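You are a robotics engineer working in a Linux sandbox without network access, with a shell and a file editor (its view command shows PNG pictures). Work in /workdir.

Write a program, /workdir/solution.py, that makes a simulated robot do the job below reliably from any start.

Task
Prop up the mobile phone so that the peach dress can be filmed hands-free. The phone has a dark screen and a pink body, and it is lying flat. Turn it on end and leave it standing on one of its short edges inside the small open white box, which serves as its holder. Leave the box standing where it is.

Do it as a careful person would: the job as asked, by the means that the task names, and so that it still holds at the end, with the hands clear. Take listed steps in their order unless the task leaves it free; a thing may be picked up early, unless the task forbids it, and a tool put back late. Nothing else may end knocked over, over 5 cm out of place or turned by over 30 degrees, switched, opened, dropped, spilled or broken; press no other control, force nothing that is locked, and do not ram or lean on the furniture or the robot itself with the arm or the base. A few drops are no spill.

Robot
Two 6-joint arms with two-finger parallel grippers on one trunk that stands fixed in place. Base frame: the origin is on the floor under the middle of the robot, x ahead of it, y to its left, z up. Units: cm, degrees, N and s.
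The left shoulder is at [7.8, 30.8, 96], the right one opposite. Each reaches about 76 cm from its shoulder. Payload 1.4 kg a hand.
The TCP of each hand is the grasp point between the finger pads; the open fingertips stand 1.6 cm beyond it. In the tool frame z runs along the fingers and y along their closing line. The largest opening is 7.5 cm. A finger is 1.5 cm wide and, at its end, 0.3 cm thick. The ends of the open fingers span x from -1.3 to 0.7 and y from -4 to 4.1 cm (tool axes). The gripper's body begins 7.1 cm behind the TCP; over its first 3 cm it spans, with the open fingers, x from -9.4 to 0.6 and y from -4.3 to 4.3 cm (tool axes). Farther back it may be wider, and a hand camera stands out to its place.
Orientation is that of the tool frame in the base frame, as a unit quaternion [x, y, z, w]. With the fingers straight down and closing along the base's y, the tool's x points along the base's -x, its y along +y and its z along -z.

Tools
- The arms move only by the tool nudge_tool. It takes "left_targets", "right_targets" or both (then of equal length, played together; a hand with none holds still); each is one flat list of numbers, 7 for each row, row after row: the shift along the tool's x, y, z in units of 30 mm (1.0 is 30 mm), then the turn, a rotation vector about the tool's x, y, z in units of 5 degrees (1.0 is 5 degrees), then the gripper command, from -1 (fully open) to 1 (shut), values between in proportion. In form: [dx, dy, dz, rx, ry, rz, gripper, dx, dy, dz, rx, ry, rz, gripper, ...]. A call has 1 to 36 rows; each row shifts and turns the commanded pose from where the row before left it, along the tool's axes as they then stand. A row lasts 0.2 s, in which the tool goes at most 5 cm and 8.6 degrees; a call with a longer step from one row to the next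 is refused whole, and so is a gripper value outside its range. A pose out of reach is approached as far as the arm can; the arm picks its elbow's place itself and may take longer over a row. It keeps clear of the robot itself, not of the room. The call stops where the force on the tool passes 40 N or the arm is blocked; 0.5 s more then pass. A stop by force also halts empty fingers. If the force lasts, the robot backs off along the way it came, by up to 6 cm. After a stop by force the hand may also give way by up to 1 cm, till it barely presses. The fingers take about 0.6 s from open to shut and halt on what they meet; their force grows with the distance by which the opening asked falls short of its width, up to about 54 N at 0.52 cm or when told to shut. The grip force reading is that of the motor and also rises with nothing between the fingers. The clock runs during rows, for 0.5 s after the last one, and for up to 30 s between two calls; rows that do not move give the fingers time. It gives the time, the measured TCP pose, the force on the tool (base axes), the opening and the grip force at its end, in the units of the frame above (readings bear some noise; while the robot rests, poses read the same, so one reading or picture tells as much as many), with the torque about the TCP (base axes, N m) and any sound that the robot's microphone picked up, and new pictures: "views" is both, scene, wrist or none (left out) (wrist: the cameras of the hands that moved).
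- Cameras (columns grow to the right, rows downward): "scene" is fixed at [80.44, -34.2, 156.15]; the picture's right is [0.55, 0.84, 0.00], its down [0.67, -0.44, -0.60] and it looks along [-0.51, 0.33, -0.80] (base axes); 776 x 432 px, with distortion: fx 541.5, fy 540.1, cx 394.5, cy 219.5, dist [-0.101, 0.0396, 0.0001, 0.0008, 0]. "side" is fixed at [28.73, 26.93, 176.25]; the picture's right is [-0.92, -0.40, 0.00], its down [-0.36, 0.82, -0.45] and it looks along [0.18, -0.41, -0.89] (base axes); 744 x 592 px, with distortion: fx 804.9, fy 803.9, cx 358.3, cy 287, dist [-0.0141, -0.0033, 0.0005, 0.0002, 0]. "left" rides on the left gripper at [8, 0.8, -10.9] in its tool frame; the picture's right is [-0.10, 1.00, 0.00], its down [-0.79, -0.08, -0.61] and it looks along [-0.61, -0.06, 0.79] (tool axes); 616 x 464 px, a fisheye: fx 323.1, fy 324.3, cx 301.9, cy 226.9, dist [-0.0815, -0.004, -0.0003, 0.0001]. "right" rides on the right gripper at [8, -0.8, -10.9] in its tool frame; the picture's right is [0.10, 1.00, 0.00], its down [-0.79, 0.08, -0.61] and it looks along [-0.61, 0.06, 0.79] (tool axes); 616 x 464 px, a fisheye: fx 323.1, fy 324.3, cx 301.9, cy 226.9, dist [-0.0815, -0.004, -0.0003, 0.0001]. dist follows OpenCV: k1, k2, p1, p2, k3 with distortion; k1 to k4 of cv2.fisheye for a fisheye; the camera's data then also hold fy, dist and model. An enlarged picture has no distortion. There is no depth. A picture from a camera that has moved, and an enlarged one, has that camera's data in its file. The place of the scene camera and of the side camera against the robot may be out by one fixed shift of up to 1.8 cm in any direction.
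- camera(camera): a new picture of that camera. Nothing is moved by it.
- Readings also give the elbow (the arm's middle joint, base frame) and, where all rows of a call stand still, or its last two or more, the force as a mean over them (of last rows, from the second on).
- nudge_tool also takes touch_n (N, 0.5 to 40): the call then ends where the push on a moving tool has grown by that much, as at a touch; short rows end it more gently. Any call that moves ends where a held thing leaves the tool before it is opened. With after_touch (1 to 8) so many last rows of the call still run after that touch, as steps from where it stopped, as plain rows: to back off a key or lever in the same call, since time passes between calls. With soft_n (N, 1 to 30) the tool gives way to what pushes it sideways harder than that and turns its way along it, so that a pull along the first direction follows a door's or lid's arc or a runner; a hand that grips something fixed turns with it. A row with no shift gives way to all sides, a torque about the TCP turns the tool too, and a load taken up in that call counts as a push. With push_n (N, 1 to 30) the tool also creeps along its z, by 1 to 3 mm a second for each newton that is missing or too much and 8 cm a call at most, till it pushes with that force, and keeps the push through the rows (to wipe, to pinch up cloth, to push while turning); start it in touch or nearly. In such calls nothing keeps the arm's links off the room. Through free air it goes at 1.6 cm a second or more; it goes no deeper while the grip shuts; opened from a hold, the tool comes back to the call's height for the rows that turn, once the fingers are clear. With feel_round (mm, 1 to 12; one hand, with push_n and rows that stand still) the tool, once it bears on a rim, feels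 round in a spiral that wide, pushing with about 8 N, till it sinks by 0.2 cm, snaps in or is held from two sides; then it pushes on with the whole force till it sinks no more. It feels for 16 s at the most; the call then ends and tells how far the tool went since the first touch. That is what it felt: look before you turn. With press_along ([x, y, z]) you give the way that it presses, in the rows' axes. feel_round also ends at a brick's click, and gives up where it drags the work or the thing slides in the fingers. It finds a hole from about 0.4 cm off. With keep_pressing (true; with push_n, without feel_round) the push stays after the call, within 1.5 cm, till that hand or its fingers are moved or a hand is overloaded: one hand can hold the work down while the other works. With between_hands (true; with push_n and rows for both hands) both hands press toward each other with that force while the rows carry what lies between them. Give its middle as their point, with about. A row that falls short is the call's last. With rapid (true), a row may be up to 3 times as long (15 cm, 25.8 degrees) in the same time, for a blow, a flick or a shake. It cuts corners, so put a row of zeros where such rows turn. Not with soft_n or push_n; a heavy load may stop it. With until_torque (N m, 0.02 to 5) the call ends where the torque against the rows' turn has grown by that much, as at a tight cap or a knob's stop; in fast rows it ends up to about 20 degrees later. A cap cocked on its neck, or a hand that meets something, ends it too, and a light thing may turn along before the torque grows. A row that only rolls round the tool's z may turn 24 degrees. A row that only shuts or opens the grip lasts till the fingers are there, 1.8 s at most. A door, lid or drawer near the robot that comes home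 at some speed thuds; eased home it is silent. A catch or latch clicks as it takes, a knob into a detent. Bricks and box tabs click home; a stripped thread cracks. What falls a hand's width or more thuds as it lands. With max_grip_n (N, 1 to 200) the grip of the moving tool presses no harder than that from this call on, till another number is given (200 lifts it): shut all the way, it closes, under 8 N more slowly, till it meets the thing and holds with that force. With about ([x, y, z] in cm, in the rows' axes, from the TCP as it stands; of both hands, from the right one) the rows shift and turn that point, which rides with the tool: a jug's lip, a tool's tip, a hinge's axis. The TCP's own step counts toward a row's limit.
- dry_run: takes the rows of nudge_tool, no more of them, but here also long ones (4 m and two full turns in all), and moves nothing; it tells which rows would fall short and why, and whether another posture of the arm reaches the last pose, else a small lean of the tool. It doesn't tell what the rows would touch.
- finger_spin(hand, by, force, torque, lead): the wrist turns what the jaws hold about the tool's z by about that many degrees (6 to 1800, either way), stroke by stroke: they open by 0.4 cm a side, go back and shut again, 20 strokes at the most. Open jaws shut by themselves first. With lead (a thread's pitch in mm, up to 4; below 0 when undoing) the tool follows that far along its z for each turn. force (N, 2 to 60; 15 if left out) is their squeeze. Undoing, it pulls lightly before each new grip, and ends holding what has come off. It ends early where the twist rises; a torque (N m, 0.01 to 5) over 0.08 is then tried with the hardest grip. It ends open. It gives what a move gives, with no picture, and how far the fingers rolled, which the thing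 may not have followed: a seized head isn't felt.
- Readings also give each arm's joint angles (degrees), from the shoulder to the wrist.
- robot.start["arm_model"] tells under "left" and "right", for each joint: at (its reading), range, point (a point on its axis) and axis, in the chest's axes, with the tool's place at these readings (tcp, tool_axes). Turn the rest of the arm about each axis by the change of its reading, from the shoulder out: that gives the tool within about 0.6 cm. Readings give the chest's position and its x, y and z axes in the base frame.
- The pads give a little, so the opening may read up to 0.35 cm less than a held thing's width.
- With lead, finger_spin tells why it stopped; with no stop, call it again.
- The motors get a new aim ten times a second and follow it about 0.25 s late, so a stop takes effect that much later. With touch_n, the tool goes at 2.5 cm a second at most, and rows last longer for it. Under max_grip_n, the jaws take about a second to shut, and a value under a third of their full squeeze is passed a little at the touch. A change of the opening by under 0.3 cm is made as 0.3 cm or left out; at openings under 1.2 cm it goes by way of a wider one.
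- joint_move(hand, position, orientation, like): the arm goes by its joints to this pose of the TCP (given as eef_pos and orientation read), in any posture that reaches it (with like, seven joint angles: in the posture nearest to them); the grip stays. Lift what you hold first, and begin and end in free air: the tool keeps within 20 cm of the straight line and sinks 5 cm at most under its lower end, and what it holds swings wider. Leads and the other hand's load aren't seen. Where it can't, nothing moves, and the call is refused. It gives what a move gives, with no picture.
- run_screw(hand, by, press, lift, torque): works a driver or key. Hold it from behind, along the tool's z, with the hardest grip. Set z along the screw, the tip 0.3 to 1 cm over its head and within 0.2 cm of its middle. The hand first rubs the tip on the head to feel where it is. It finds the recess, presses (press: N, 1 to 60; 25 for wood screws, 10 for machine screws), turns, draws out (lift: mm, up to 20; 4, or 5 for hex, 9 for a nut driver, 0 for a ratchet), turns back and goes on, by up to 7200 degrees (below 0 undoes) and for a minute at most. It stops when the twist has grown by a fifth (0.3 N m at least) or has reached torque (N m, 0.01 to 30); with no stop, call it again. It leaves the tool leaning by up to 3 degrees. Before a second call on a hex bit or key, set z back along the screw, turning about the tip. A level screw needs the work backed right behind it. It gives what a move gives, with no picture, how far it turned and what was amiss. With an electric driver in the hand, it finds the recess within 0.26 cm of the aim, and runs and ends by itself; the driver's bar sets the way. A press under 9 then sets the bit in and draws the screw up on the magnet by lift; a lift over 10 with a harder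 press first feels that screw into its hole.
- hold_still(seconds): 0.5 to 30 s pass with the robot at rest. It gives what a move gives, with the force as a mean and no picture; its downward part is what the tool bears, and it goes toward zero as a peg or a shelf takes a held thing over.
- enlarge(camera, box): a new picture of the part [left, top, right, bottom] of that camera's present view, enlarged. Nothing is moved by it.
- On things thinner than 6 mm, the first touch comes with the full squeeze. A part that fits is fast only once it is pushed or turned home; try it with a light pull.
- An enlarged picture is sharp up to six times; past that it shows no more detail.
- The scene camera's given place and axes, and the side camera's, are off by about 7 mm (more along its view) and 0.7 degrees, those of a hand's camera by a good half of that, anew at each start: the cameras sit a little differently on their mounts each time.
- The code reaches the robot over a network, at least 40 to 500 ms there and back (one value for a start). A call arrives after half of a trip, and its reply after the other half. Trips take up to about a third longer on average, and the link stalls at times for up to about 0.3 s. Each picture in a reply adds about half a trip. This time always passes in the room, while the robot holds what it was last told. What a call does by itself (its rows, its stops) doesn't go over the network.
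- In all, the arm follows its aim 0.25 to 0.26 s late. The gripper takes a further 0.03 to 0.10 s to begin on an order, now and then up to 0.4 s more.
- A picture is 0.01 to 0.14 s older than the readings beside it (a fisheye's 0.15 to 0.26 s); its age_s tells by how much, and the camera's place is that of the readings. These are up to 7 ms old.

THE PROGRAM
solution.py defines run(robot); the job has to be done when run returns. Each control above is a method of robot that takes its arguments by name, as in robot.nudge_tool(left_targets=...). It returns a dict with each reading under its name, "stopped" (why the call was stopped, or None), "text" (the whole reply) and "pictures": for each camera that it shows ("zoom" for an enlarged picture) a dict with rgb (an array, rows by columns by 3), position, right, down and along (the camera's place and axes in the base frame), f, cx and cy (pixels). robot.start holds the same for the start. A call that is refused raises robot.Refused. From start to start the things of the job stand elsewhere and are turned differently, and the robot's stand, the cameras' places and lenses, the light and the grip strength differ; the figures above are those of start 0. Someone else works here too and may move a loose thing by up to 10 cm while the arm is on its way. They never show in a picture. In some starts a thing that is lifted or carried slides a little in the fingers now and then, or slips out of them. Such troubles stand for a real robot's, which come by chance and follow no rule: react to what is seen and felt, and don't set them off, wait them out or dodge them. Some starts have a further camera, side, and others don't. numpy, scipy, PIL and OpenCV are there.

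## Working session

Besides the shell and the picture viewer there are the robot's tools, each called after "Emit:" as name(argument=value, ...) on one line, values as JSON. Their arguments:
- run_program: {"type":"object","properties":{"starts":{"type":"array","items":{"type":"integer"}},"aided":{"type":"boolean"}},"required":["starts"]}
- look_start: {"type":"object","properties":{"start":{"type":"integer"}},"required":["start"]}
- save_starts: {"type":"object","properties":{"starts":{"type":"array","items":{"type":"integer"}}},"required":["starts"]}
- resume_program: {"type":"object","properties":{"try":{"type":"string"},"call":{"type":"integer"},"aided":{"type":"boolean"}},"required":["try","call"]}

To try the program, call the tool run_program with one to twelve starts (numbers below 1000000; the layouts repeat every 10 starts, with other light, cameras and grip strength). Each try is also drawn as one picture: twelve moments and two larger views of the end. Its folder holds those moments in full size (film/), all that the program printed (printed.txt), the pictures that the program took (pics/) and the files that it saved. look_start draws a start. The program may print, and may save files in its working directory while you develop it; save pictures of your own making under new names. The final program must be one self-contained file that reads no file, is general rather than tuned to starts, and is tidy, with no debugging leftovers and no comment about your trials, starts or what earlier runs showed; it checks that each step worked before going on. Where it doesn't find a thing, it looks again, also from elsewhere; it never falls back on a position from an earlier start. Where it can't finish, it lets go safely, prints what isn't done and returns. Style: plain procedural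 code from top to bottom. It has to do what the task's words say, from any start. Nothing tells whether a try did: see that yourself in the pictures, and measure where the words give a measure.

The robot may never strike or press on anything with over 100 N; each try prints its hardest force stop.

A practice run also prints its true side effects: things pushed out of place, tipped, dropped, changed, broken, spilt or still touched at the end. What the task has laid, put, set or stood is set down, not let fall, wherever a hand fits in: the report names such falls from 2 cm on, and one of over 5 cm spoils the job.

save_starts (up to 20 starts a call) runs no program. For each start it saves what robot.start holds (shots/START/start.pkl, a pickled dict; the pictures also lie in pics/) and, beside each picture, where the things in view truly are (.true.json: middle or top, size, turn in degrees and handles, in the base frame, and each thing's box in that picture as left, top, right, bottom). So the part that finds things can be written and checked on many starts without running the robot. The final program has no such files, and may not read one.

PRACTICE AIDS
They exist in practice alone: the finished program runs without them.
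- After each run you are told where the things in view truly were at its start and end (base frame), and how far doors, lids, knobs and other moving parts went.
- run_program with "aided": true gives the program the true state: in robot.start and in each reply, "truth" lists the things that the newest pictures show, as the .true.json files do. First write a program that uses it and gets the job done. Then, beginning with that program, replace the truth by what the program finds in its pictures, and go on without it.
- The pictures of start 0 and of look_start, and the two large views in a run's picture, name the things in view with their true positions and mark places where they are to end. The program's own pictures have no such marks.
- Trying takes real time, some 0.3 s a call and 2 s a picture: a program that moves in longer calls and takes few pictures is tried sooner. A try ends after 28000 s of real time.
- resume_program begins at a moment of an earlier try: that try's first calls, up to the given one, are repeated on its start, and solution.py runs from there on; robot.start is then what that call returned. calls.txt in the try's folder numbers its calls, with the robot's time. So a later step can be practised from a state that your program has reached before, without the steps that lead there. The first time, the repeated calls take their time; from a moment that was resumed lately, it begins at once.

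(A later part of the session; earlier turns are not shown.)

```bash
cd /workdir; cat src/a_geometry.py src/b_arm.py src/c_plan.py
```

```text
"""Stand the phone on its bottom edge in the white box.

One hand takes the phone by its width, the other takes it over by its faces at the camera end and
lowers it into the box. Poses are 4 x 4 frames in cm. The phone's x points to its camera end and its z out
of the screen; the box's x runs along its short side and its z up.
"""
import itertools

import cv2
import numpy as np
from scipy.ndimage import gaussian_filter1d
from scipy.spatial.transform import Rotation
from scipy.special import expit

X, Y, Z = np.eye(3)
HANDS = ("left", "right")
OTHER = {"left": "right", "right": "left"}

# Half sizes of the things, and heights in the room.
PHONE = np.array([7.4, 3.65, 0.5])
SCREEN = np.array([6.99, 3.29, 0.55])
BOX = np.array([3.1, 4.6, 4.85])
WALL = 0.3
INSIDE = 2 * BOX[2] - WALL
TABLE = 80.0
REST = 4.1
CLUTTER = TABLE + 8.0
HOVER = INSIDE + 3

# The arms: link lengths, joint ranges and the jaws' full opening.
UPPER_ARM, FOREARM, WRIST = 26.4, 25.22, 7.37
WRIST_TO_TCP = np.array([4.43, 0, 16.69])
ELBOW_STRAIGHT = np.radians(13.75)
JOINT_MIN = np.array([-148, -88, 2, -88, 2, -118.0])
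JOINT_MAX = np.array([173, 118, 175, 88, 178, 118.0])
OPEN, AJAR = 7.5, 5.0
EYE, GAZE = np.array([8, 0, -10.9]), np.array([-0.61, 0, 0.79])

# What the planner chooses from: where along the phone and how tilted to grip it, and how to stand it in the box.
ALONGS = (-3, -1, 1, 4.8)
TILTS = (0, -10, 10, -20, 20, -30, 30, -38, 38, -44, 44)
FACINGS = (0, -12, 12, 180, 168, 192)
LEANS = (-4, 4, -9, 9, -15, 15)

SETBACKS = 16

state = {}


# ---------------------------------------------------------------- geometry

def unit(v):
    return v / np.maximum(np.linalg.norm(v, axis=-1, keepdims=True), 1e-9)


def frame(axes=np.eye(3), place=(0, 0, 0)):
    axes, place = np.asarray(axes, float), np.asarray(place, float)
    pose = np.zeros(np.broadcast_shapes(axes.shape[:-2], place.shape[:-1]) + (4, 4))
    pose[..., :3, :3], pose[..., :3, 3], pose[..., 3, 3] = axes, place, 1
    return pose


def inverse(pose):
    axes = np.swapaxes(pose[..., :3, :3], -1, -2)
    return frame(axes, -(axes @ pose[..., :3, 3:])[..., 0])


def apply(pose, points):
    points = np.asarray(points, float)
    if points.ndim == 1:
        return pose[..., :3, :3] @ points + pose[..., :3, 3]
    return points @ np.swapaxes(pose[..., :3, :3], -1, -2) + pose[..., None, :3, 3]


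def turn(degrees):
    return Rotation.from_rotvec(np.radians(degrees)).as_matrix()


def turn_of(axes):
    return np.degrees(Rotation.from_matrix(axes).as_rotvec())


def shifted(pose, shift):
    return frame(place=shift) @ pose


def nudged(pose, step):
    """The pose shifted by the step's first half and turned on the spot by its second."""
    return frame(turn(step[3:]) @ pose[:3, :3], pose[:3, 3] + step[:3])


def angle_between(a, b):
    return np.degrees(np.arccos(np.clip(unit(a) @ unit(b), -1, 1)))


def heading(direction):
    return np.degrees(np.arctan2(direction[1], direction[0]))


# ---------------------------------------------------------------- the arms' model

def shoulder(hand):
    return np.array([6.0, 30.0 if hand == "left" else -30.0, 96.0])


def inward(hand, poses):
    """The level direction from these poses toward the hand's shoulder."""
    return unit((shoulder(hand) - poses[..., :3, 3]) * [1, 1, 0])


def joints(hand, pose):
    """Joint angles for tool poses, and the degrees to spare before a limit (below 0: out of reach)."""
    side = np.sign(shoulder(hand)[1])
    wrist = apply(pose, -WRIST_TO_TCP) - shoulder(hand)
    out = unit(wrist * [1, 1, 0])
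    x, y, z = (pose[..., :3, k] for k in range(3))
    pitch = np.arctan2((z * out).sum(-1), z[..., 2]) % (2 * np.pi)
    swing = np.arcsin(np.clip((z * np.cross(Z, out)).sum(-1), -1, 1))
    hinge = np.sin(pitch)[..., None] * Z - np.cos(pitch)[..., None] * out
    roll = np.arctan2((y * hinge).sum(-1), -(x * hinge).sum(-1))
    u = (wrist * out).sum(-1) - 2.0 - WRIST * np.sin(pitch)
    v = wrist[..., 2] - WRIST * np.cos(pitch)
    span = np.hypot(u, v)
    bend = np.arccos(np.clip((span ** 2 - UPPER_ARM ** 2 - FOREARM ** 2) / (2 * UPPER_ARM * FOREARM), -1, 1))
    lift = np.arctan2(u, v) - np.arctan2(FOREARM * np.sin(bend), UPPER_ARM + FOREARM * np.cos(bend))
    elbow = bend + ELBOW_STRAIGHT
    angles = np.degrees(np.stack([-side * np.arctan2(out[..., 1], out[..., 0]), lift, elbow,
                                  pitch - lift - elbow, np.pi / 2 + side * swing, -side * roll], -1))
    spare = np.minimum(angles - JOINT_MIN, JOINT_MAX - angles).min(-1)
    return angles, np.minimum(spare, 5 * (UPPER_ARM + FOREARM - span))


def links(hand, angles):
    """The tool pose for joint angles, and points along the arm from the elbow to the wrist's motor."""
    side = np.sign(shoulder(hand)[1])
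    base, lift, elbow, flex, swing, roll = np.radians(np.moveaxis(angles, -1, 0))[..., None]
    out = np.cos(base) * X - side * np.sin(base) * Y
    upper, fore, along, hinge = (np.sin(a) * out + np.cos(a) * Z for a in (
        lift, lift + elbow - ELBOW_STRAIGHT, lift + elbow + flex, lift + elbow + flex - np.pi / 2))
    start = shoulder(hand) + 2.0 * out + UPPER_ARM * upper
    wrist = start + FOREARM * fore + WRIST * along
    z = np.sin(swing) * along - side * np.cos(swing) * np.cross(Z, out)
    y = -side * np.sin(roll) * hinge - np.cos(roll) * np.cross(z, hinge)
    axes = np.stack([np.cross(y, z), y, z], -1)
    points = [start + k * FOREARM * fore for k in (0, 0.35, 0.7, 1)] + [wrist, wrist + 6 * hinge]
    return frame(axes, wrist + axes @ WRIST_TO_TCP), np.stack(points, -2)


def hand_balls(opening):
    """Balls (x, y, z, radius) that cover a hand above its fingertips, in the tool frame."""
    half = opening / 2
    side = [(-2, half + 1, -5, 2.4), (-7.5, half + 1.3, -6.8, 1.6), (-2, 2, -9.3, 2.7), (-7, 2, -9.3, 2.7)]
    middle = [(-4.4, 0, -13, 3.5), (8.5, 0, -11.5, 1.8), (3.5, 0, -12.5, 1.2)]
    return np.array(side + [(x, -y, z, r) for x, y, z, r in side] + middle)


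def arm_balls(hand, pose, opening=OPEN):
    """Centres and radii of balls that cover an arm at these tool poses."""
    balls = hand_balls(opening)
    points = links(hand, joints(hand, pose)[0])[1]
    return np.concatenate([apply(pose, balls[:, :3]), points], -2), np.r_[balls[:, 3], np.full(6, 4.2)]


def gripping_balls(grasp):
    """Balls that cover a hand and its fingers, in the frame of the phone that it holds by its width."""
    finger = [(-0.2, 0.2, 0.9, 0.8), (-0.8, 0.4, -0.5, 1.3), (-1.6, 0.7, -2.4, 2), (-5, 1, -4.8, 1.8)]
    balls = np.vstack([hand_balls(OPEN)] + [(x, side * (y + OPEN / 2), z, r) for x, y, z, r in finger for side in (1, -1)])
    return apply(grasp, balls[:, :3]), balls[:, 3]


def phone_balls(poses):
    """Balls that cover a carried phone, which hangs lower than the arm reads it."""
    points = np.array(list(itertools.product((-1, 0, 1), (-1, 1), (0,)))) * PHONE
    return apply(poses, points) - 1.5 * Z, np.full(6, 2.0)


def gap(first, second):
    distance = np.linalg.norm(first[0][..., :, None, :] - second[0][..., None, :, :], axis=-1)
    return (distance - first[1][:, None] - second[1]).min((-1, -2))


def hidden(eye, points, balls):
    """Which points the balls hide from the eye."""
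    centres, sight = balls[0] - eye, points - eye
    share = np.clip(centres @ sight.T / (sight ** 2).sum(1), 0, 1)
    return (np.linalg.norm(share[..., None] * sight - centres[:, None], axis=2) < balls[1][:, None]).any(0)


def room(balls, floor):
    """How far the balls keep off the box, off the robot's chest and above the given height."""
    centres, radii = balls
    to_box = np.linalg.norm(np.maximum(np.abs(apply(inverse(state["box"]), centres)) - BOX, 0), axis=-1)
    to_chest = np.maximum(centres[..., 0] - 14, centres[..., 2] - 100)
    return (np.min([to_box, to_chest, centres[..., 2] - floor], 0) - radii).min(-1)


def ease(hand, poses, floor):
    """The lesser of the reach and the room (cm) to spare; 3 and more is comfortable."""
    return np.minimum(joints(hand, poses)[1] / 3, room(arm_balls(hand, poses), floor))


# ---------------------------------------------------------------- planning

def width_grasp(along, tilt, flip):
    """The tool in the phone's frame, with the fingers on the two long edges."""
    return frame(turn(tilt * Y) @ np.diag([flip, -flip, -1]), along * X)


def face_grasp(tilt, flip):
    """The tool in the phone's frame, with the fingers on the screen and the back at the camera end."""
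    return frame(turn(tilt * Z) @ np.stack([-flip * Y, flip * Z, -X], 1), 5.6 * X)


def leaves_foot_free(grasp):
    """Whether the fingers stay above the box when a phone held like this stands in it."""
    return grasp[0, 3] > 3


def backed(pose, distance):
    return pose @ frame(place=-distance * Z)


def slant():
    """The roll with which the jaws come down on the lying phone."""
    return 18 if state["raised"] else 11


def outward(hand, phone):
    """The half turn that gives the lying phone's frame its z up and its y away from the hand's shoulder."""
    up, out = np.sign(phone[2, 2]), np.sign((phone[:3, 3] - shoulder(hand)) @ phone[:3, 1])
    return frame(np.diag([up * out, out, up]))


def rolled(hand, phone, grasp, roll):
    """A width grasp on the lying phone, rolled so that the finger nearer to the shoulder is the lower."""
    half_turn = outward(hand, phone)
    return phone @ half_turn @ frame(turn(roll * X)) @ half_turn @ grasp


def over(hand, pose):
    """Where a hand waits and looks before it goes down to this pose."""
    return shifted(pose, 5 * Z - 9 * pose[:3, :3] @ GAZE + 3 * inward(hand, pose))


def peeking(hold, above=28, aside=0):
    """The tool in the phone's frame where it looks at a face from the side, before it takes this face grasp."""
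    return frame(turn(aside * Z) @ turn(above * unit(np.cross(apply(hold, 8 * X - 20 * Z), Z)))) @ backed(hold, 13)


def standing(way, height):
    """The phone in the box's frame, with its foot this high over the floor; way is (facing, lean)."""
    axes = turn(way[0] * Z) @ turn(way[1] * Y) @ np.stack([Z, -Y, X], 1)
    depth = np.clip(1 - height / INSIDE, 0, 1)
    foot = depth * (1.7 * np.sign(axes[0, 0]) - INSIDE * axes[0, 0]) * X + (WALL - BOX[2] + height) * Z
    return frame(axes, foot + PHONE[0] * axes[:, 0])


def best_put(hand, grasp):
    """(merit, way) of the best way to stand a phone held like this in the box, best with its back to the dress."""
    ways = list(itertools.product(FACINGS, LEANS))
    phones = state["box"] @ np.array([[standing(way, height) for height in (0, 7, HOVER)] for way in ways])
    poses = np.concatenate([phones @ grasp, backed(phones[:, :1] @ grasp, 6)], 1)
    merit = np.minimum(ease(hand, poses, CLUTTER - 2).min(1), 4)
    merit -= [0.4 * (facing % 180 != 0) + (lean ** 2 - 16) / 160 + 0.1 * (lean > 0) for facing, lean in ways]
    merit -= 0.8 * (phones[:, 0, :3, 2] @ unit(state["dress"] - state["box"][:3, 3]).sum(0) > 0)
    merit -= 0.03 * max(np.linalg.norm(state["box"][:3, 3] - shoulder(hand)) - 45, 0)
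    return merit.max(), ways[merit.argmax()]


def rank_holds(hand):
    """A hand's face grasps that reach the box, each with its merit and way, the best first."""
    holds = [face_grasp(tilt, flip) for tilt in range(-60, 61, 10) for flip in (1, -1)]
    ranked = sorted(((hold, *best_put(hand, hold)) for hold in holds), key=lambda item: -item[1])
    return [item for item in ranked if item[1] > -1]


def meeting_places(near=None):
    """Poses of the phone low over the middle of the table: of all kinds, or near a given one."""
    random, front = np.random.default_rng(0), state["front"]
    if near is None:
        axes = Rotation.from_quat(random.normal(size=(12000, 4))).as_matrix()
        places = random.uniform([front, -12, CLUTTER], [front + 8, 12, CLUTTER + 16], (12000, 3))
    else:
        axes = turn(random.normal(size=(3000, 3)) * 10) @ near[:3, :3]
        places = near[:3, 3] + random.normal(size=(3000, 3)) * 2.5
    places[:, 0] = np.maximum(places[:, 0], front)
    places[:, 2] = np.maximum(places[:, 2], CLUTTER + 2 + np.abs(axes[:, 2] * PHONE).sum(1))
    phones = frame(axes, places)
    return phones[room(phone_balls(phones), TABLE) > 3]


def best_meeting(giver, grasp, start, holds, phones):
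    """(merit, the phone's pose, the taker's grasp) of the best hand-over to one of the ranked holds."""
    taker = OTHER[giver]
    reach = np.min([joints(giver, backed(phones @ grasp, back))[1] for back in (0, 6)], 0) / 3
    phones, reach = phones[reach > 2], reach[reach > 2]
    giving = arm_balls(giver, phones @ grasp)
    spare = np.minimum(np.minimum(reach, 4), room(giving, CLUTTER))
    effort = np.abs(joints(giver, phones @ grasp)[0] - joints(giver, start)[0]).max(1, initial=0) / 120
    effort += (phones[:, 2, 3] - CLUTTER) / 15
    best = (-np.inf, None, None)
    for hold, merit, way in holds:
        if merit < best[0]:
            break
        poses = np.array([phones @ hold, phones @ backed(hold, 8), phones @ peeking(hold, -28 * np.sign(grasp[2, 2]))])
        reach = joints(taker, poses)[1].min(0) / 3
        able = reach > 2
        if not able.any():
            continue
        taking, looking = arm_balls(taker, poses[0, able], AJAR), arm_balls(taker, poses[2, able])
        onward = joints(taker, poses[0, able])[0] - joints(taker, state["box"] @ standing(way, HOVER) @ hold)[0]
        other = (giving[0][able], giving[1])
        merits = np.min([spare[able], reach[able], room(taking, CLUTTER), room(looking, CLUTTER),
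                         2 + gap(taking, other), gap(looking, other) - 1], 0)
        merits += merit - 4 - effort[able] - np.abs(onward).max(1) / 200
        if merits.max() > best[0]:
            best = (merits.max(), phones[able][merits.argmax()], hold)
    return best


def rank_peeks(taker, phone, hold):
    """Poses from which the taker sees the phone in the other hand, the clearest view first."""
    giving = arm_balls(OTHER[taker], phone @ state["grasps"][OTHER[taker]])
    points, ranked = apply(phone, np.vstack(top_rim(SCREEN))[:, :3]), []
    for above, aside in itertools.product((20, 28, 40, -20, -28, -40), (0, -20, 20)):
        pose = phone @ peeking(hold, above, aside)
        merit = min(ease(taker, pose, CLUTTER), gap(arm_balls(taker, pose), giving) - 1, 3)
        merit -= 8 * hidden(apply(pose, EYE), points, giving).mean() + abs(abs(above) - 30) / 20 + abs(aside) / 40 + (above < 0)
        ranked.append((merit, pose, above, aside))
    log("peeks", [(round(float(m), 1), a, b) for m, _, a, b in sorted(ranked, key=lambda item: -item[0])[:3]])  #D
    return [item[1] for item in sorted(ranked, key=lambda item: -item[0])]


def best_roll(hand, phone, grasp):
    """(merit, roll) for the grip: more roll reaches farther, but grips less squarely."""
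    pose = rolled(hand, phone, grasp, slant())
    way_down = [over(hand, pose), shifted(pose, 2 * Z - 2 * inward(hand, pose))]
    rolls = np.array((8, 12, 15, 18) if state["raised"] else (0, 2))
    poses = np.array(way_down + [rolled(hand, phone, grasp, roll) for roll in rolls])
    spare = np.minimum(joints(hand, poses)[1] / 3 - 3, np.minimum(2 * room(arm_balls(hand, poses), TABLE - 1), 3))
    merits = spare[2:] - rolls / 15
    return min(*spare[:2], merits.max()), rolls[merits.argmax()]


def best_pick(phone, hands, like=None):
    """(merit, hand, grasp) of the best width grasp on the lying phone: for a hand-over, or straight for the box.

    like: a grasp that it has to resemble."""
    best = (-np.inf, None, None)
    upside, meetings = frame(turn(180 * (phone[2, 2] < 0) * X)), meeting_places()
    for hand in hands:
        holds = rank_holds(OTHER[hand])
        for tilt, along, flip in itertools.product(TILTS, ALONGS, (1, -1)):
            grasp = upside @ width_grasp(along, tilt, flip)
            if like is not None and np.abs(grasp - like)[:3, :3].max() > 0.35:
                continue
            grip = best_roll(hand, phone, grasp)[0]
            merit = grip - (tilt / 30) ** 2 - 0.7 * (along > 0)
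            merit -= 0.5 * sum(np.allclose(grasp[:3, :3], missed[:3, :3]) for missed in state["missed"])
            if grip > -2 and merit > best[0]:
                if leaves_foot_free(grasp):
                    onward = best_put(hand, grasp)[0] - 4
                else:
                    onward = best_meeting(hand, grasp, phone @ grasp, holds, meetings)[0]
                merit += 0.6 * (onward - 4)
                if onward > -5 and merit > best[0]:
                    best = (merit, hand, grasp)
    return best


def best_watch(hand, target, across, others):
    """A new pose from which a hand's camera sees the target, best along the given direction.

    others: poses of the other hand, which may neither touch this arm nor hide the target."""
    side = np.sign(shoulder(hand)[1])
    places = np.array(list(itertools.product(range(26, 56, 6), side * np.arange(-6, 43, 6), (99, 104, 110))))
    z = unit(target - places)
    y = unit(np.cross(Z, z))
    poses = frame(np.stack([np.cross(y, z), y, z], -1), places)
    poses = np.concatenate([poses @ frame(turn(roll * Z)) for roll in (0, -50, 50, 180)])
    eyes, balls, others = apply(poses, EYE), arm_balls(hand, poses), [arm_balls(OTHER[hand], pose) for pose in others]
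    merit = np.min([np.full(len(poses), 4), ease(hand, poses, state["floor"] + 2), poses[:, 2, 3] - state["floor"] - 4]
                   + [gap(balls, other) - 5 for other in others], 0)
    merit += np.abs(unit(target - eyes) @ across) - np.abs(np.linalg.norm(target - eyes, axis=1) - 36) / 15
    merit -= 3 * np.abs(unit(target - eyes)[:, 2] + 0.55)
    merit -= sum(hidden(target + height * Z, eyes, (others[-1][0], others[-1][1] + 1)) for height in (-4, -1, 2)) * 1.5
    merit -= np.abs(joints(hand, poses)[0] - joints(hand, tool(hand))[0]).max(1) / 150
    merit -= 2 * (np.linalg.norm(eyes - apply(tool(hand), EYE), axis=1) < 8)
    return poses[merit.argmax()]
```

```bash
cd /workdir; cat src/d_vision.py src/e_motion.py
```

```text
# ---------------------------------------------------------------- pictures and edge models

def project(view, points):
    seen = (np.asarray(points, float) - view["position"]) @ np.array([view["right"], view["down"], view["along"]]).T
    k = view.get("dist")
    if k is not None and view.get("model") == "fisheye":
        radius = np.hypot(seen[..., 0], seen[..., 1]) + 1e-9
        angle = np.arctan2(radius, seen[..., 2])
        scale = angle * np.polyval([*k[3::-1], 1], angle ** 2) / radius
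        x, y = seen[..., 0] * scale, seen[..., 1] * scale
    else:
        x, y = (seen[..., i] / np.maximum(seen[..., 2], 1e-3) for i in (0, 1))
        if k is not None:
            r2 = np.minimum(x * x + y * y, 1.5)
            scale = np.polyval([k[4], k[1], k[0], 1], r2)
            x, y = (x * scale + 2 * k[2] * x * y + k[3] * (r2 + 2 * x * x),
                    y * scale + 2 * k[3] * x * y + k[2] * (r2 + 2 * y * y))
    return np.stack([view["f"] * x + view["cx"], view.get("fy", view["f"]) * y + view["cy"]], -1)


def in_picture(view, pixels):
    return ((pixels > 2) & (pixels < np.array(view["rgb"].shape[1::-1]) - 3)).all(-1)


def colours(view, pixels):
    pixels = np.clip(pixels, -1e4, 1e4).astype(np.float32)
    return cv2.remap(view["rgb"].astype(np.float32), pixels[..., 0], pixels[..., 1], cv2.INTER_LINEAR,
                     borderMode=cv2.BORDER_REPLICATE)


def moved(view, pose):
    """The same picture, with its camera moved by the pose."""
    axes = {key: pose[:3, :3] @ view[key] for key in ("right", "down", "along")}
    return dict(view, position=apply(pose, view["position"]), **axes)


def pinkness(rgb):
    """How much colours are like the phone's body (0 to 1)."""
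    red, green, blue = np.moveaxis(np.log(rgb + 5), -1, 0)
    red, blue = red - green, blue - green
    return (expit((red + blue - 0.07) / 0.025) * expit((red - 0.05) / 0.025)
            * expit((0.26 - red / 2 + blue / 2) / 0.025) * expit((green - 3.7) / 0.15))


def edge(start, end, out, dark_inside, spacing=0.4):
    """Rows of (point, direction, outward direction, whether the inner side is the darker) along an edge."""
    count = max(int(np.linalg.norm(end - start) / spacing), 4)
    points = start + np.linspace(0.06, 0.94, count)[:, None] * (end - start)
    return np.c_[points, np.tile(np.r_[unit(end - start), out, dark_inside], (count, 1))]


def outline(half, rounding, eye):
    """The outline of a block with rounded edges, as seen from the eye."""
    edges, core = [], half - rounding
    for k, si, sj in itertools.product(range(3), (1, -1), (1, -1)):
        i, j, axis = (k + 1) % 3, (k + 2) % 3, np.eye(3)[k]
        if (si * eye[i] > core[i]) != (sj * eye[j] > core[j]):
            middle = np.zeros(3)
            middle[i], middle[j] = si * core[i], sj * core[j]
            out = unit(np.cross(axis, eye - middle))
            out *= np.sign(out[i] * si + out[j] * sj)
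            middle += rounding * out
            edges.append(edge(middle - core[k] * axis, middle + core[k] * axis, out, 0))
    return edges


def top_rim(half):
    return [edge(half * (out + Z - along), half * (out + Z + along), out, 1)
            for out, along in ((X, Y), (-X, Y), (Y, X), (-Y, X))]


def phone_edges(eye):
    return np.vstack(outline(PHONE, 0.42, eye) + (top_rim(SCREEN) if unit(eye)[2] > 0.2 else []))


def box_edges(eye):
    return np.vstack(outline(BOX, 0.05, eye) + top_rim(BOX - [WALL, WALL, 0]))


def finger_edges(eye):
    """The outline of the open fingers, as their own camera sees them."""
    lines = [((0.2, 0, 1.63), (-0.55, 0, 1.63)), ((-0.93, 0, 1.29), (-1.81, 0, 0.31)),
             ((-2.12, 0, -0.14), (-2.76, 0, -1.17)), ((0.5, 0.27, 1.4), (0.5, 0.7, -1.0)),
             ((0.5, 0.84, -1.6), (0.5, 1.43, -2.8))]
    edges = []
    for side, line in itertools.product((1, -1), np.array(lines)):
        start, end = (line + OPEN / 2 * Y) * [1, side, 1]
        edges.append(edge(start, end, side * Y if line[0, 1] else Z - X, 1, np.linalg.norm(end - start) / 8.5))
    return np.vstack(edges)


def behind_wall(eye, points):
    """Which points inside the box its walls hide from the eye, in the box's frame."""
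    at_rim = points + (eye - points) * ((BOX[2] - points[:, 2]) / (eye[2] - points[:, 2]))[:, None]
    return (points[:, 2] < BOX[2]) & (np.abs(at_rim[:, :2]) > BOX[:2] - WALL).any(1)


def edge_clues(view, model, pose, spread):
    """For each point of a model: how the pose moves it across its edge, and the edges found near it."""
    eye = apply(inverse(pose), view["position"])
    edges = model(eye)
    points = apply(pose, edges[:, :3])
    visible = in_picture(view, project(view, points))
    if view.get("at_box"):
        visible &= ~behind_wall(view["position"], points)
    if view.get("grasp") is not None:
        visible &= ~hidden(eye, edges[:, :3], gripping_balls(view["grasp"]))
    if visible.sum() < 8:
        return np.zeros((0, 6)), np.zeros((0, 5)), np.zeros((0, 5)), np.zeros((0, 1))
    edges, points = edges[visible], points[visible]
    pixels = project(view, points)
    along = project(view, points + 0.05 * edges[:, 3:6] @ pose[:3, :3].T) - pixels
    length, along = np.linalg.norm(along, axis=1)[:, None], unit(along)
    across = along[:, ::-1] * [-1, 1]
    slope = np.stack([100 * ((project(view, points + 0.01 * e) - pixels) * across).sum(1) for e in (X, Y, Z)], 1)
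    outward = np.sign((slope * (edges[:, 6:9] @ pose[:3, :3].T)).sum(1))[:, None]
    across, slope = across * outward, slope * outward
    effect = np.c_[slope, np.radians(np.cross(points - pose[:3, 3], slope))] * spread
    reach = int(min(150, 6 + 2.5 * np.linalg.norm(effect, axis=1).max()))
    steps = np.arange(-reach, reach + 1.0)
    scan = pixels[:, None] + steps[:, None] * across[:, None]
    profile = sum(colours(view, scan + k * along[:, None]) for k in (-1.5, 0, 1.5)) / 3
    change = gaussian_filter1d(profile, 1.0, axis=1, order=1)
    contrast = np.linalg.norm(change, axis=2) * ((edges[:, 9:] == 0) | (change.sum(2) > 0))
    trust = np.ones_like(contrast)
    if model is phone_edges:
        pink = pinkness(gaussian_filter1d(profile, 1.0, axis=1))
        rise = np.clip(5 * gaussian_filter1d(pink, 2.0, axis=1, order=1) * (2 * edges[:, 9:] - 1), 0, 1)
        contrast, trust = contrast + 5 * rise, 0.3 + 0.7 * rise
    inner = contrast[:, 1:-1]
    peaks = inner / (inner + 8) * trust[:, 1:-1] * ((inner > contrast[:, :-2]) & (inner >= contrast[:, 2:]))
    best = np.argsort(-peaks, axis=1)[:, :5]
    before, at, after = (np.take_along_axis(contrast, best + k, 1) for k in range(3))
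    offset = steps[best + 1] + np.clip(0.5 * (before - after) / np.minimum(before - 2 * at + after, -1e-6), -0.5, 0.5)
    peaks = np.take_along_axis(peaks, best, 1)
    noise = np.hypot(0.5, 0.03 * np.linalg.norm(slope, axis=1))[:, None]
    return effect / noise, offset / noise, peaks, np.minimum(length / np.percentile(length, 70), 1)


def settle(views, model, pose, spread, total, tries, scope):
    """(score, pose, quality) of the best fit within this scope of a start; both are in units of the spread."""
    random, spread = np.random.default_rng(0), np.array(spread, float)
    step = total * spread
    for count, size in ((tries, scope), (max(tries // 5, 20), 0.4), (10, 0.15), (1, 0.04)):
        pose = nudged(pose, step)
        clues = [edge_clues(view, model, pose, spread * size) for view in views]
        effect, offset, weight, worth = (np.vstack(part) for part in zip(*clues))
        if len(effect) < 25:
            return -np.inf, pose, 0.0
        guesses = random.normal(size=(count, 6)) * size
        guesses[0] = 0
        widest = max(1.5, 0.3 * np.sqrt((effect ** 2).sum(1).mean()))
        effect = effect / size
        products = (effect[:, :, None] * effect[:, None]).reshape(-1, 36)
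        for width in np.geomspace(widest, 1.0, 12):
            share = weight * np.exp(-0.5 * ((offset - (guesses @ effect.T)[..., None]) / width) ** 2)
            share *= 0.25 * worth / width ** 2 / (0.15 + share.sum(2, keepdims=True))
            normal = (share.sum(2) @ products).reshape(-1, 6, 6) + np.eye(6)
            guesses = np.linalg.solve(normal, ((share * offset).sum(2) @ effect - total)[..., None])[..., 0]
        match = (weight * np.exp(-0.5 * ((offset - (guesses @ effect.T)[..., None]) / 1.5) ** 2)).max(2) @ worth[:, 0]
        scores = match - ((guesses + total) ** 2).sum(1)
        best = scores.argmax()
        total, step = total + guesses[best], guesses[best] * spread
    return scores[best], nudged(pose, step), match[best] / worth.sum()


def fit(views, model, pose, spread, tries=300):
    """The pose at which an edge model suits the pictures best, and how well (0 to 1).

    spread: how far off the given pose may be, in cm along and in degrees about the pictures' frame's axes."""
    return settle(views, model, pose, spread, np.zeros(6), tries, 1.0)[1:]


def fit_widely(views, model, pose, spread):
    """The same from many starts, for a pose that may be off by a good part of the thing's size."""
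    starts = np.random.default_rng(0).normal(size=(36, 6)) * [1, 0.6, 1, 0.5, 0.8, 0.6]
    starts[0] = 0
    found = [settle(views, model, pose, spread, start, 60, 0.5) for start in starts]
    return max(found, key=lambda item: item[0])[1:]


def likely_poses(view, half, base):
    """The likeliest poses of a level block that rests at this height in the table's near part, by its top face."""
    cell, height, half, found = 0.25, base + 2 * half[2], half - [0.25, 0.25, 0], []
    x, y = np.meshgrid(np.arange(28, 85, cell), np.arange(-64, 56, cell), indexing="ij")
    pixels = project(view, np.stack([x, y, np.full_like(x, height)], -1))
    dx, dy = np.gradient(cv2.GaussianBlur(colours(view, pixels), (0, 0), 0.8), axis=(0, 1))
    xx, xy, yy = ((a * b).sum(2) * in_picture(view, pixels) for a, b in ((dx, dx), (dx, dy), (dy, dy)))
    kx, ky = np.meshgrid(*[np.arange(-36, 37) * cell] * 2, indexing="ij")
    yaws, scores = np.arange(0, 180, 5), []
    for c, s in zip(np.cos(np.radians(yaws)), np.sin(np.radians(yaws))):
        place = np.abs([c * kx + s * ky, c * ky - s * kx])
        change = np.sqrt(np.abs([xx * c * c + 2 * xy * c * s + yy * s * s, xx * s * s - 2 * xy * c * s + yy * c * c]))
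        score = 1
        for i in (0, 1):
            lines = np.maximum(change[i] - 1.5 * change[1 - i], 0)
            lines = cv2.dilate((lines / (lines + 5)).astype(np.float32), np.ones((3, 3)))
            sides = (np.abs(place[i] - half[i]) < 0.7 * cell) & (place[1 - i] < half[1 - i])
            score = score * cv2.filter2D(lines, -1, (sides / sides.sum()).astype(np.float32),
                                         borderType=cv2.BORDER_CONSTANT)
        scores.append(score)
    best, which = np.max(scores, 0), np.argmax(scores, 0)
    for _ in range(4):
        i, j = np.unravel_index(best.argmax(), best.shape)
        found.append(frame(turn(yaws[which[i, j]] * Z), [x[i, j], y[i, j], base + half[2]]))
        best[max(i - 8, 0):i + 9, max(j - 8, 0):j + 9] = 0
    return found


def tint(view, pose, points):
    """The median log of red / green, of blue / green and of green at points of a thing."""
    logs = np.log(colours(view, project(view, apply(pose, points))[None])[0] + 5)
    return np.median(logs - logs[:, 1:2] * [1, 0, 1], 0)


def key_contrast(view, phone):
    """How clearly the record key's ring shows at the foot of the screen."""
    angles = np.linspace(0, 2 * np.pi, 16, endpoint=False)
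    circle = np.c_[np.cos(angles), np.sin(angles), 0 * angles]
    middles = [(dx - 5.8, dy, SCREEN[2]) for dx in (-0.3, -0.15, 0, 0.15, 0.3) for dy in (-0.15, 0, 0.15)]
    ring, around = (np.log(colours(view, project(view, apply(phone, np.array(middles)[:, None] + r * circle))).mean(2) + 10)
                    for r in (0.45, 0.85))
    return np.abs(np.median(ring - around, 1)).max()


def lens_contrast(view, phone):
    """How clearly the dark block of lenses shows on the back."""
    block = np.array([(x, -2.35, -PHONE[2]) for x in np.linspace(4.4, 6.4, 9)])
    return tint(view, phone, block * [1, -1, 1])[1] - tint(view, phone, block)[1]


# ---------------------------------------------------------------- moving

def call(name, **arguments):
    reply = getattr(state["robot"], name)(**arguments)
    state["now"].update(reply)
    return reply


def tool(hand):
    now = state["now"]
    return frame(Rotation.from_quat(now[hand + "_orientation"]).as_matrix(), now[hand + "_eef_pos"])


def follow(hand, poses, pace=2.0, **options):
    """Move the tool from where it is through these poses, pace cm a row at most. False if it was cut short."""
    rows, last = [], tool(hand)
    for pose in poses:
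        step = inverse(last) @ pose
        shift, spin = step[:3, 3], turn_of(step[:3, :3])
        bend = abs(joints(hand, pose)[0][2] - joints(hand, last)[0][2])
        count = int(max(np.linalg.norm(shift) / pace, bend / 4 / pace, np.linalg.norm(spin) / 7)) + 1
        rows += [[*turn(-spin * k / count) @ shift / count / 3, *spin / count / 5, state["jaws"][hand]] for k in range(count)]
        last = pose
    rows += 2 * [[0, 0, 0, 0, 0, 0, state["jaws"][hand]]]
    for first in range(0, len(rows), 36):
        reply = call("nudge_tool", **{hand + "_targets": np.ravel(rows[first:first + 36]).tolist()}, **options)
        if reply["stopped"] or "out of reach" in reply["text"]:
            log("stopped", hand, reply["stopped"] or reply["text"].split("out of reach")[1][:160].split("\n")[0])  #D
            call("hold_still", seconds=0.5)
            return False
    return True


def set_jaws(hand, *openings):
    """Take the jaws through these openings, and give the one they come to."""
    commands = [1 - 2 * opening / OPEN for opening in (*openings, openings[-1])]
    state["jaws"][hand] = commands[-1]
    call("nudge_tool", **{hand + "_targets": [value for command in commands for value in (0, 0, 0, 0, 0, 0, command)]})
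    return state["now"][hand + "_opening"]


def holding(hand):
    """Whether the jaws still stand open by what they gripped."""
    if state["now"][hand + "_opening"] < 0.4:
        state["grasps"][hand] = None
    return state["grasps"][hand] is not None


def burden(hand, poses):
    """Balls that cover an arm, with the phone if it holds that, else with its fingertips."""
    centres, radii = arm_balls(hand, poses, state["now"][hand + "_opening"])
    if holding(hand):
        more, more_radii = phone_balls(poses @ inverse(state["grasps"][hand]))
    else:
        more, more_radii = apply(poses, [[-0.5, 4, 0.5], [-0.5, -4, 0.5]]), np.full(2, 1.5)
    return np.concatenate([centres, more], -2), np.r_[radii, more_radii]


def travel(hand, goal):
    """Go to a pose joint by joint, on an arc that keeps off the box, the clutter and the other arm."""
    start, other = tool(hand), burden(OTHER[hand], tool(OTHER[hand]))
    first, last = joints(hand, start)[0], joints(hand, goal)[0]
    sweep = links(hand, first + np.linspace(0, 1, 21)[:, None] * (last - first))[0]
    steps = inverse(sweep[:-1]) @ sweep[1:]
    rows = np.maximum(np.linalg.norm(steps[:, :3, 3], axis=1) / 2.5, np.linalg.norm(turn_of(steps[:, :3, :3]), axis=1) / 5.5)
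    share = np.linspace(0, 1, int(25 * rows.max()) + 3)
    share = 0.5 * share + 0.25 * (1 - np.cos(np.pi * share))
    direct = links(hand, first + share[:, None] * (last - first))[0]
    arcs = []
    for rise, pull in itertools.product((0, 3, 6, 10, 15), (0, 6, 12)):
        poses = shifted(direct, np.sin(np.pi * share)[:, None] ** 0.7 * (rise * Z + pull * inward(hand, direct)))
        balls = burden(hand, poses)
        spare = np.min([joints(hand, poses)[1] / 2, room(balls, state["floor"]), gap(balls, other)], 0)
        wanted = np.minimum(3, np.minimum(spare[0] + 10 * share, spare[-1] + 10 * (1 - share)))
        arcs.append(((spare - wanted).min() - rise / 20 - pull / (5 if holding(hand) else 20), rise, pull, poses))
    merit, rise, pull, poses = max(arcs, key=lambda arc: arc[0])
    log("travel", hand, "%.1f" % merit, rise, pull, len(poses))  #D
    return follow(hand, [*poses[1:-1], goal], pace=4)


def park(hand):
    goal = frame(np.diag([-1, 1, -1]), [27, 1.25 * shoulder(hand)[1], 101])
    if np.linalg.norm(tool(hand)[:3, 3] - goal[:3, 3]) > 4:
        travel(hand, goal)
```

```bash
cd /workdir; cat src/f_look.py
```

```text
# ---------------------------------------------------------------- looking

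def lens(camera):
    """The camera's data as it stands now."""
    view = state["lenses"][camera]
    return moved(view, tool(camera) @ state["mounts"][camera]) if camera in HANDS else view


def picture(camera, pose=None, half=None):
    """A new picture: the whole view, or the part of it round a block. None if that is out of view."""
    if pose is None:
        view = call("camera", camera=camera)
        log_picture(camera, view, camera)  #D
        view = view["pictures"][camera]
    else:
        whole = lens(camera)
        pixels = project(whole, apply(pose, np.array(list(itertools.product((-1, 1), repeat=3))) * half))
        low, high = np.maximum(pixels.min(0), 0), np.minimum(pixels.max(0), whole["rgb"].shape[1::-1])
        if (high - low).min() < 20:
            return None
        trim = np.maximum(high - low - 400, 0) / 2
        low, high = low + trim, high - trim
        view = call("enlarge", camera=camera, box=np.r_[low, high].astype(int).tolist())
        if camera in HANDS and np.linalg.norm(view["pictures"]["zoom"]["position"] - apply(tool(camera), state["lenses"][camera]["position"])) > 0.4: log("  still moving", view["pictures"]["zoom"]["position"] - apply(tool(camera), state["lenses"][camera]["position"]))  #D
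        log_picture(camera, view, "zoom")  #D
        view = view["pictures"]["zoom"]
    place = {key: lens(camera)[key] for key in ("position", "right", "down", "along")}
    _LOG[-1]["pic"], _LOG[-1]["gains"] = dict(view, **place), state["gains"][camera]  #D
    return dict(view, rgb=view["rgb"] * state["gains"][camera], **place)


def check_mount(hand):
    """Measure where the hand's camera really sits, from how it sees the open fingers."""
    view = moved(picture(hand, shifted(tool(hand), -0.5 * tool(hand)[:3, 2]), [2.2, 5.5, 2.2]), inverse(tool(hand)))
    fingers, quality = fit([view], finger_edges, frame(), [0.6, 0.6, 0.6, 0.4, 0.4, 0.4], 150)
    log("mount", hand, "%.2f" % quality, fingers[:3, 3], turn_of(fingers[:3, :3]))  #D
    if quality > 0.55:
        state["mounts"][hand] = inverse(fingers) @ state["mounts"][hand]
    return quality > 0.55


def table_points(view, far):
    points = np.array(list(itertools.product(range(48, far, 2), range(30 - far, far - 29, 2), [TABLE])))
    return points[in_picture(view, project(view, points))]


def colour_gains(camera, view):
    """Gains that take a camera's colour cast out, judged by the table or, for a hand's, by the whole view."""
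    if camera in HANDS:
        rgb, usual = view["rgb"].reshape(-1, 3), (0.15, 0, -0.11)
    else:
        rgb, usual = colours(view, project(view, table_points(view, 64))[None])[0], (0.17, 0, -0.155)
    logs = np.log(rgb[rgb[:, 1] >= np.median(rgb[:, 1])] + 5.0)
    return np.exp(np.clip(usual - np.median(logs - logs[:, 1:2], 0), -0.13, 0.13)).astype(np.float32)


def find_dress(views):
    """The points of the table that show the dress's peach."""
    found = []
    for view in views:
        points = table_points(view, 100)
        red, green, blue = np.log(colours(view, project(view, points)[None])[0] + 5).T
        found.append(points[(red - green > 0.26) & (red + blue - 2 * green > 0.15) & (green > 4.4)])
    return np.vstack(found)


def is_white(red, green, blue):
    return green > 0.05 and blue - red > 0.15


def is_pink(red, green, blue):
    return red + blue > 0.03 and red > -0.15


def search(view, model, half, guesses, suits, tilt):
    """The best fit in a whole picture of a thing whose top has the right colour against the table, or None."""
    table, best = tint(view, frame(), table_points(view, 64)), (0.12, None)
    rim = np.vstack(top_rim(half - [0.17, 0.17, 0]))[:, :3]
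    for guess in guesses:
        pose, quality = fit([view], model, guess, [0.8, 0.8, 1, tilt, tilt, 3], 100)
        if quality > best[0] and suits(*(tint(view, pose, rim) - table)):
            best = (quality, pose)
    return best[1]


def level(pose, height):
    return frame(turn(heading(pose[:3, 0]) * Z) @ turn(180 * (pose[2, 2] < 0) * X), [*pose[:2, 3], height])


def see_box(camera, guess, slack):
    """The box as a camera sees it near a guess, or None."""
    view = None if guess is None else picture(camera, guess, BOX + 1 + 2 * slack)
    if view is None:
        return None
    box, quality = fit([view], box_edges, guess, slack * np.array([1, 1, 1, 1.5, 1.5, 2.5]))
    note_fit(pose=box, box=True, prior=guess)  #D
    log("box", camera, "%.2f" % quality, box[:3, 3], turn_of(box[:3, :3]), box[:3, 3] - guess[:3, 3])  #D
    return box if quality > 0.45 else None


def find_box(camera, view):
    """The box as a camera sees it, where it was or anywhere else; or None."""
    guesses = likely_poses(view, BOX, TABLE) + [state["boxes"].get(camera, state["box"])]
    return see_box(camera, search(view, box_edges, BOX, guesses, is_white, 0.7), 0.7)


def find_phone(camera, view):
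    """The lying phone as a camera sees it, with its x toward the camera end, and how well; or None."""
    guesses = likely_poses(view, PHONE, TABLE + REST) + likely_poses(view, PHONE, TABLE)
    guess = search(view, phone_edges, PHONE, guesses, is_pink, 3)
    close = None if guess is None else picture(camera, guess, PHONE + 1.5)
    if close is None:
        return None
    face = np.array(list(itertools.product(range(-4, 5), (-1, 0, 1), [PHONE[2]])))
    face_down = np.median(pinkness(colours(close, project(close, apply(guess, face))[None]))) > 0.5
    phone, quality = fit([close], phone_edges, guess @ frame(turn(180 * face_down * X)), [0.7, 0.7, 0.7, 5, 5, 2])
    ends = [phone, phone @ frame(turn(180 * Z))]
    marks = [(lens_contrast if face_down else key_contrast)(close, end) for end in ends]
    note_fit(pose=phone)  #D
    log("phone", camera, "%.2f" % quality, phone[:3, 3], phone[:3, 2], heading(ends[np.argmax(marks)][:3, 0]).round(), np.array(marks))  #D
    return (quality, ends[np.argmax(marks)]) if quality > 0.26 and max(marks) > 0.2 else None


def see_phone(hand, guess, slack, tilt, least, method=fit):
    """The phone as a hand's camera sees it near a guess, or None; tilt is about the phone's own axes."""
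    view = picture(hand, guess, PHONE + 1.5 * slack)
    if view is None:
        return None
    view = dict(moved(view, inverse(guess)), grasp=state["grasps"][OTHER[hand]])
    change, quality = method([view], phone_edges, frame(), [slack] * 3 + [*tilt * np.ones(3)])
    note_fit(guess=guess, pose=guess @ change, view=view)  #D
    log("see", hand, "%.2f" % quality, change[:3, 3], turn_of(change[:3, :3]))  #D
    return guess @ change if quality > least else None


def views_at_box(boxes, top):
    """New pictures of the box and the space above it, set in the box's frame; boxes follows where each shows it."""
    views = {}
    for camera, box in boxes.items():
        view = picture(camera, box @ frame(place=(top - BOX[2]) / 2 * Z), [BOX[0] + 2, BOX[1] + 2, (top + BOX[2]) / 2])
        if view is not None:
            box, quality = fit([view], box_edges, box, [0.4, 0.4, 0.3, 0.4, 0.4, 2], 100)
            note_fit(pose=box, box=True, prior=boxes[camera])  #D
            log("  reg", camera, "%.2f" % quality, box[:3, 3] - boxes[camera][:3, 3])  #D
            if quality > 0.38:
                boxes[camera], views[camera] = box, dict(moved(view, inverse(box)), at_box=True)
                views[camera]["entry"], views[camera]["box"] = _LOG[-1], box  #D
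    return views


def foot_height(phone):
    """How far the foot of a phone, given in the box's frame, is above the box's floor."""
    return apply(phone, -PHONE[0] * X)[2] + BOX[2] - WALL


def stands_in(boxes):
    """Whether one of these cameras shows the phone standing on a short edge in the box."""
    for view in views_at_box(dict(boxes), 12).values():
        phone, quality = max((fit([view], phone_edges, standing((facing, lean), 0), [1, 0.5, 0.3, 2, 8, 8])
                              for facing in (0, 180) for lean in (-9, 9)), key=lambda item: item[1])
        log_rel([view], phone, phone, quality, 1, 8)  #D
        if quality > 0.28 and abs(foot_height(phone)) < 1.2 and angle_between(phone[:3, 0], Z) < 32:
            return True
    return False


def note_box(seen):
    """Keep where each camera shows the box, and forget older sightings if it has moved since."""
    known = state["boxes"]
    for camera, box in seen.items():
        before, allowed = (known[camera], 0.7) if camera in known and camera not in HANDS else (state["box"], 3.5)
        if np.linalg.norm(box[:2, 3] - before[:2, 3]) > allowed:
            known.clear()
    known.update(seen)
    state["box"] = level(next(iter(seen.values())), TABLE + BOX[2])
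    state["box"][:2, 3] = np.mean([box[:2, 3] for box in known.values()], 0)


def survey(in_doubt):
    """Look for the box and, unless a hand has it, the phone: by the fixed cameras, then from elsewhere.

    Gives the phone's pose if it is lying, else "held" or "standing"; None if either thing is not found.
    Unless in doubt, a box that an arm hides counts as where it was last seen."""
    free = [hand for hand in HANDS if not holding(hand)]
    phone, box_found = None if len(free) == 2 else "held", not in_doubt
    for hand, aside in [(None, 0)] + [(hand, aside) for aside in (0, -20, 20) for hand in free]:
        if hand is not None:
            travel(hand, best_watch(hand, np.array([state["front"] + 6, aside, TABLE]), X, [tool(OTHER[hand])]))
        views = {camera: picture(camera) for camera in ([hand] if hand else state["fixed"])}
        seen = {camera: find_box(camera, view) for camera, view in views.items()}
        seen = {camera: box for camera, box in seen.items() if box is not None}
        if seen:
            note_box(seen)
            box_found = True
        if phone is None and "rest" in state and stands_in(seen):
            phone = "standing"
        if phone is None:
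            phone = lying_phone(views, seen)
        if box_found and phone is not None:
            return phone
    return None


def lying_phone(views, boxes):
    """The lying phone from the camera that shows it best, or None. The box's known height mends that camera's."""
    found = [(*item, camera) for camera, view in views.items() for item in [find_phone(camera, view)] if item]
    if not found:
        return None
    _, phone, camera = max(found, key=lambda item: item[0])
    if camera in boxes:
        phone = shifted(phone, state["box"][:3, 3] - boxes[camera][:3, 3])
    state["raised"], state["floor"] = phone[2, 3] > TABLE + 1.5, CLUTTER
    if abs(phone[2, 2]) < np.cos(np.radians(8)):
        return phone
    state["raised"] = phone[2, 3] > TABLE + 2.5
    return level(phone, TABLE + PHONE[2] + REST * state["raised"])
```

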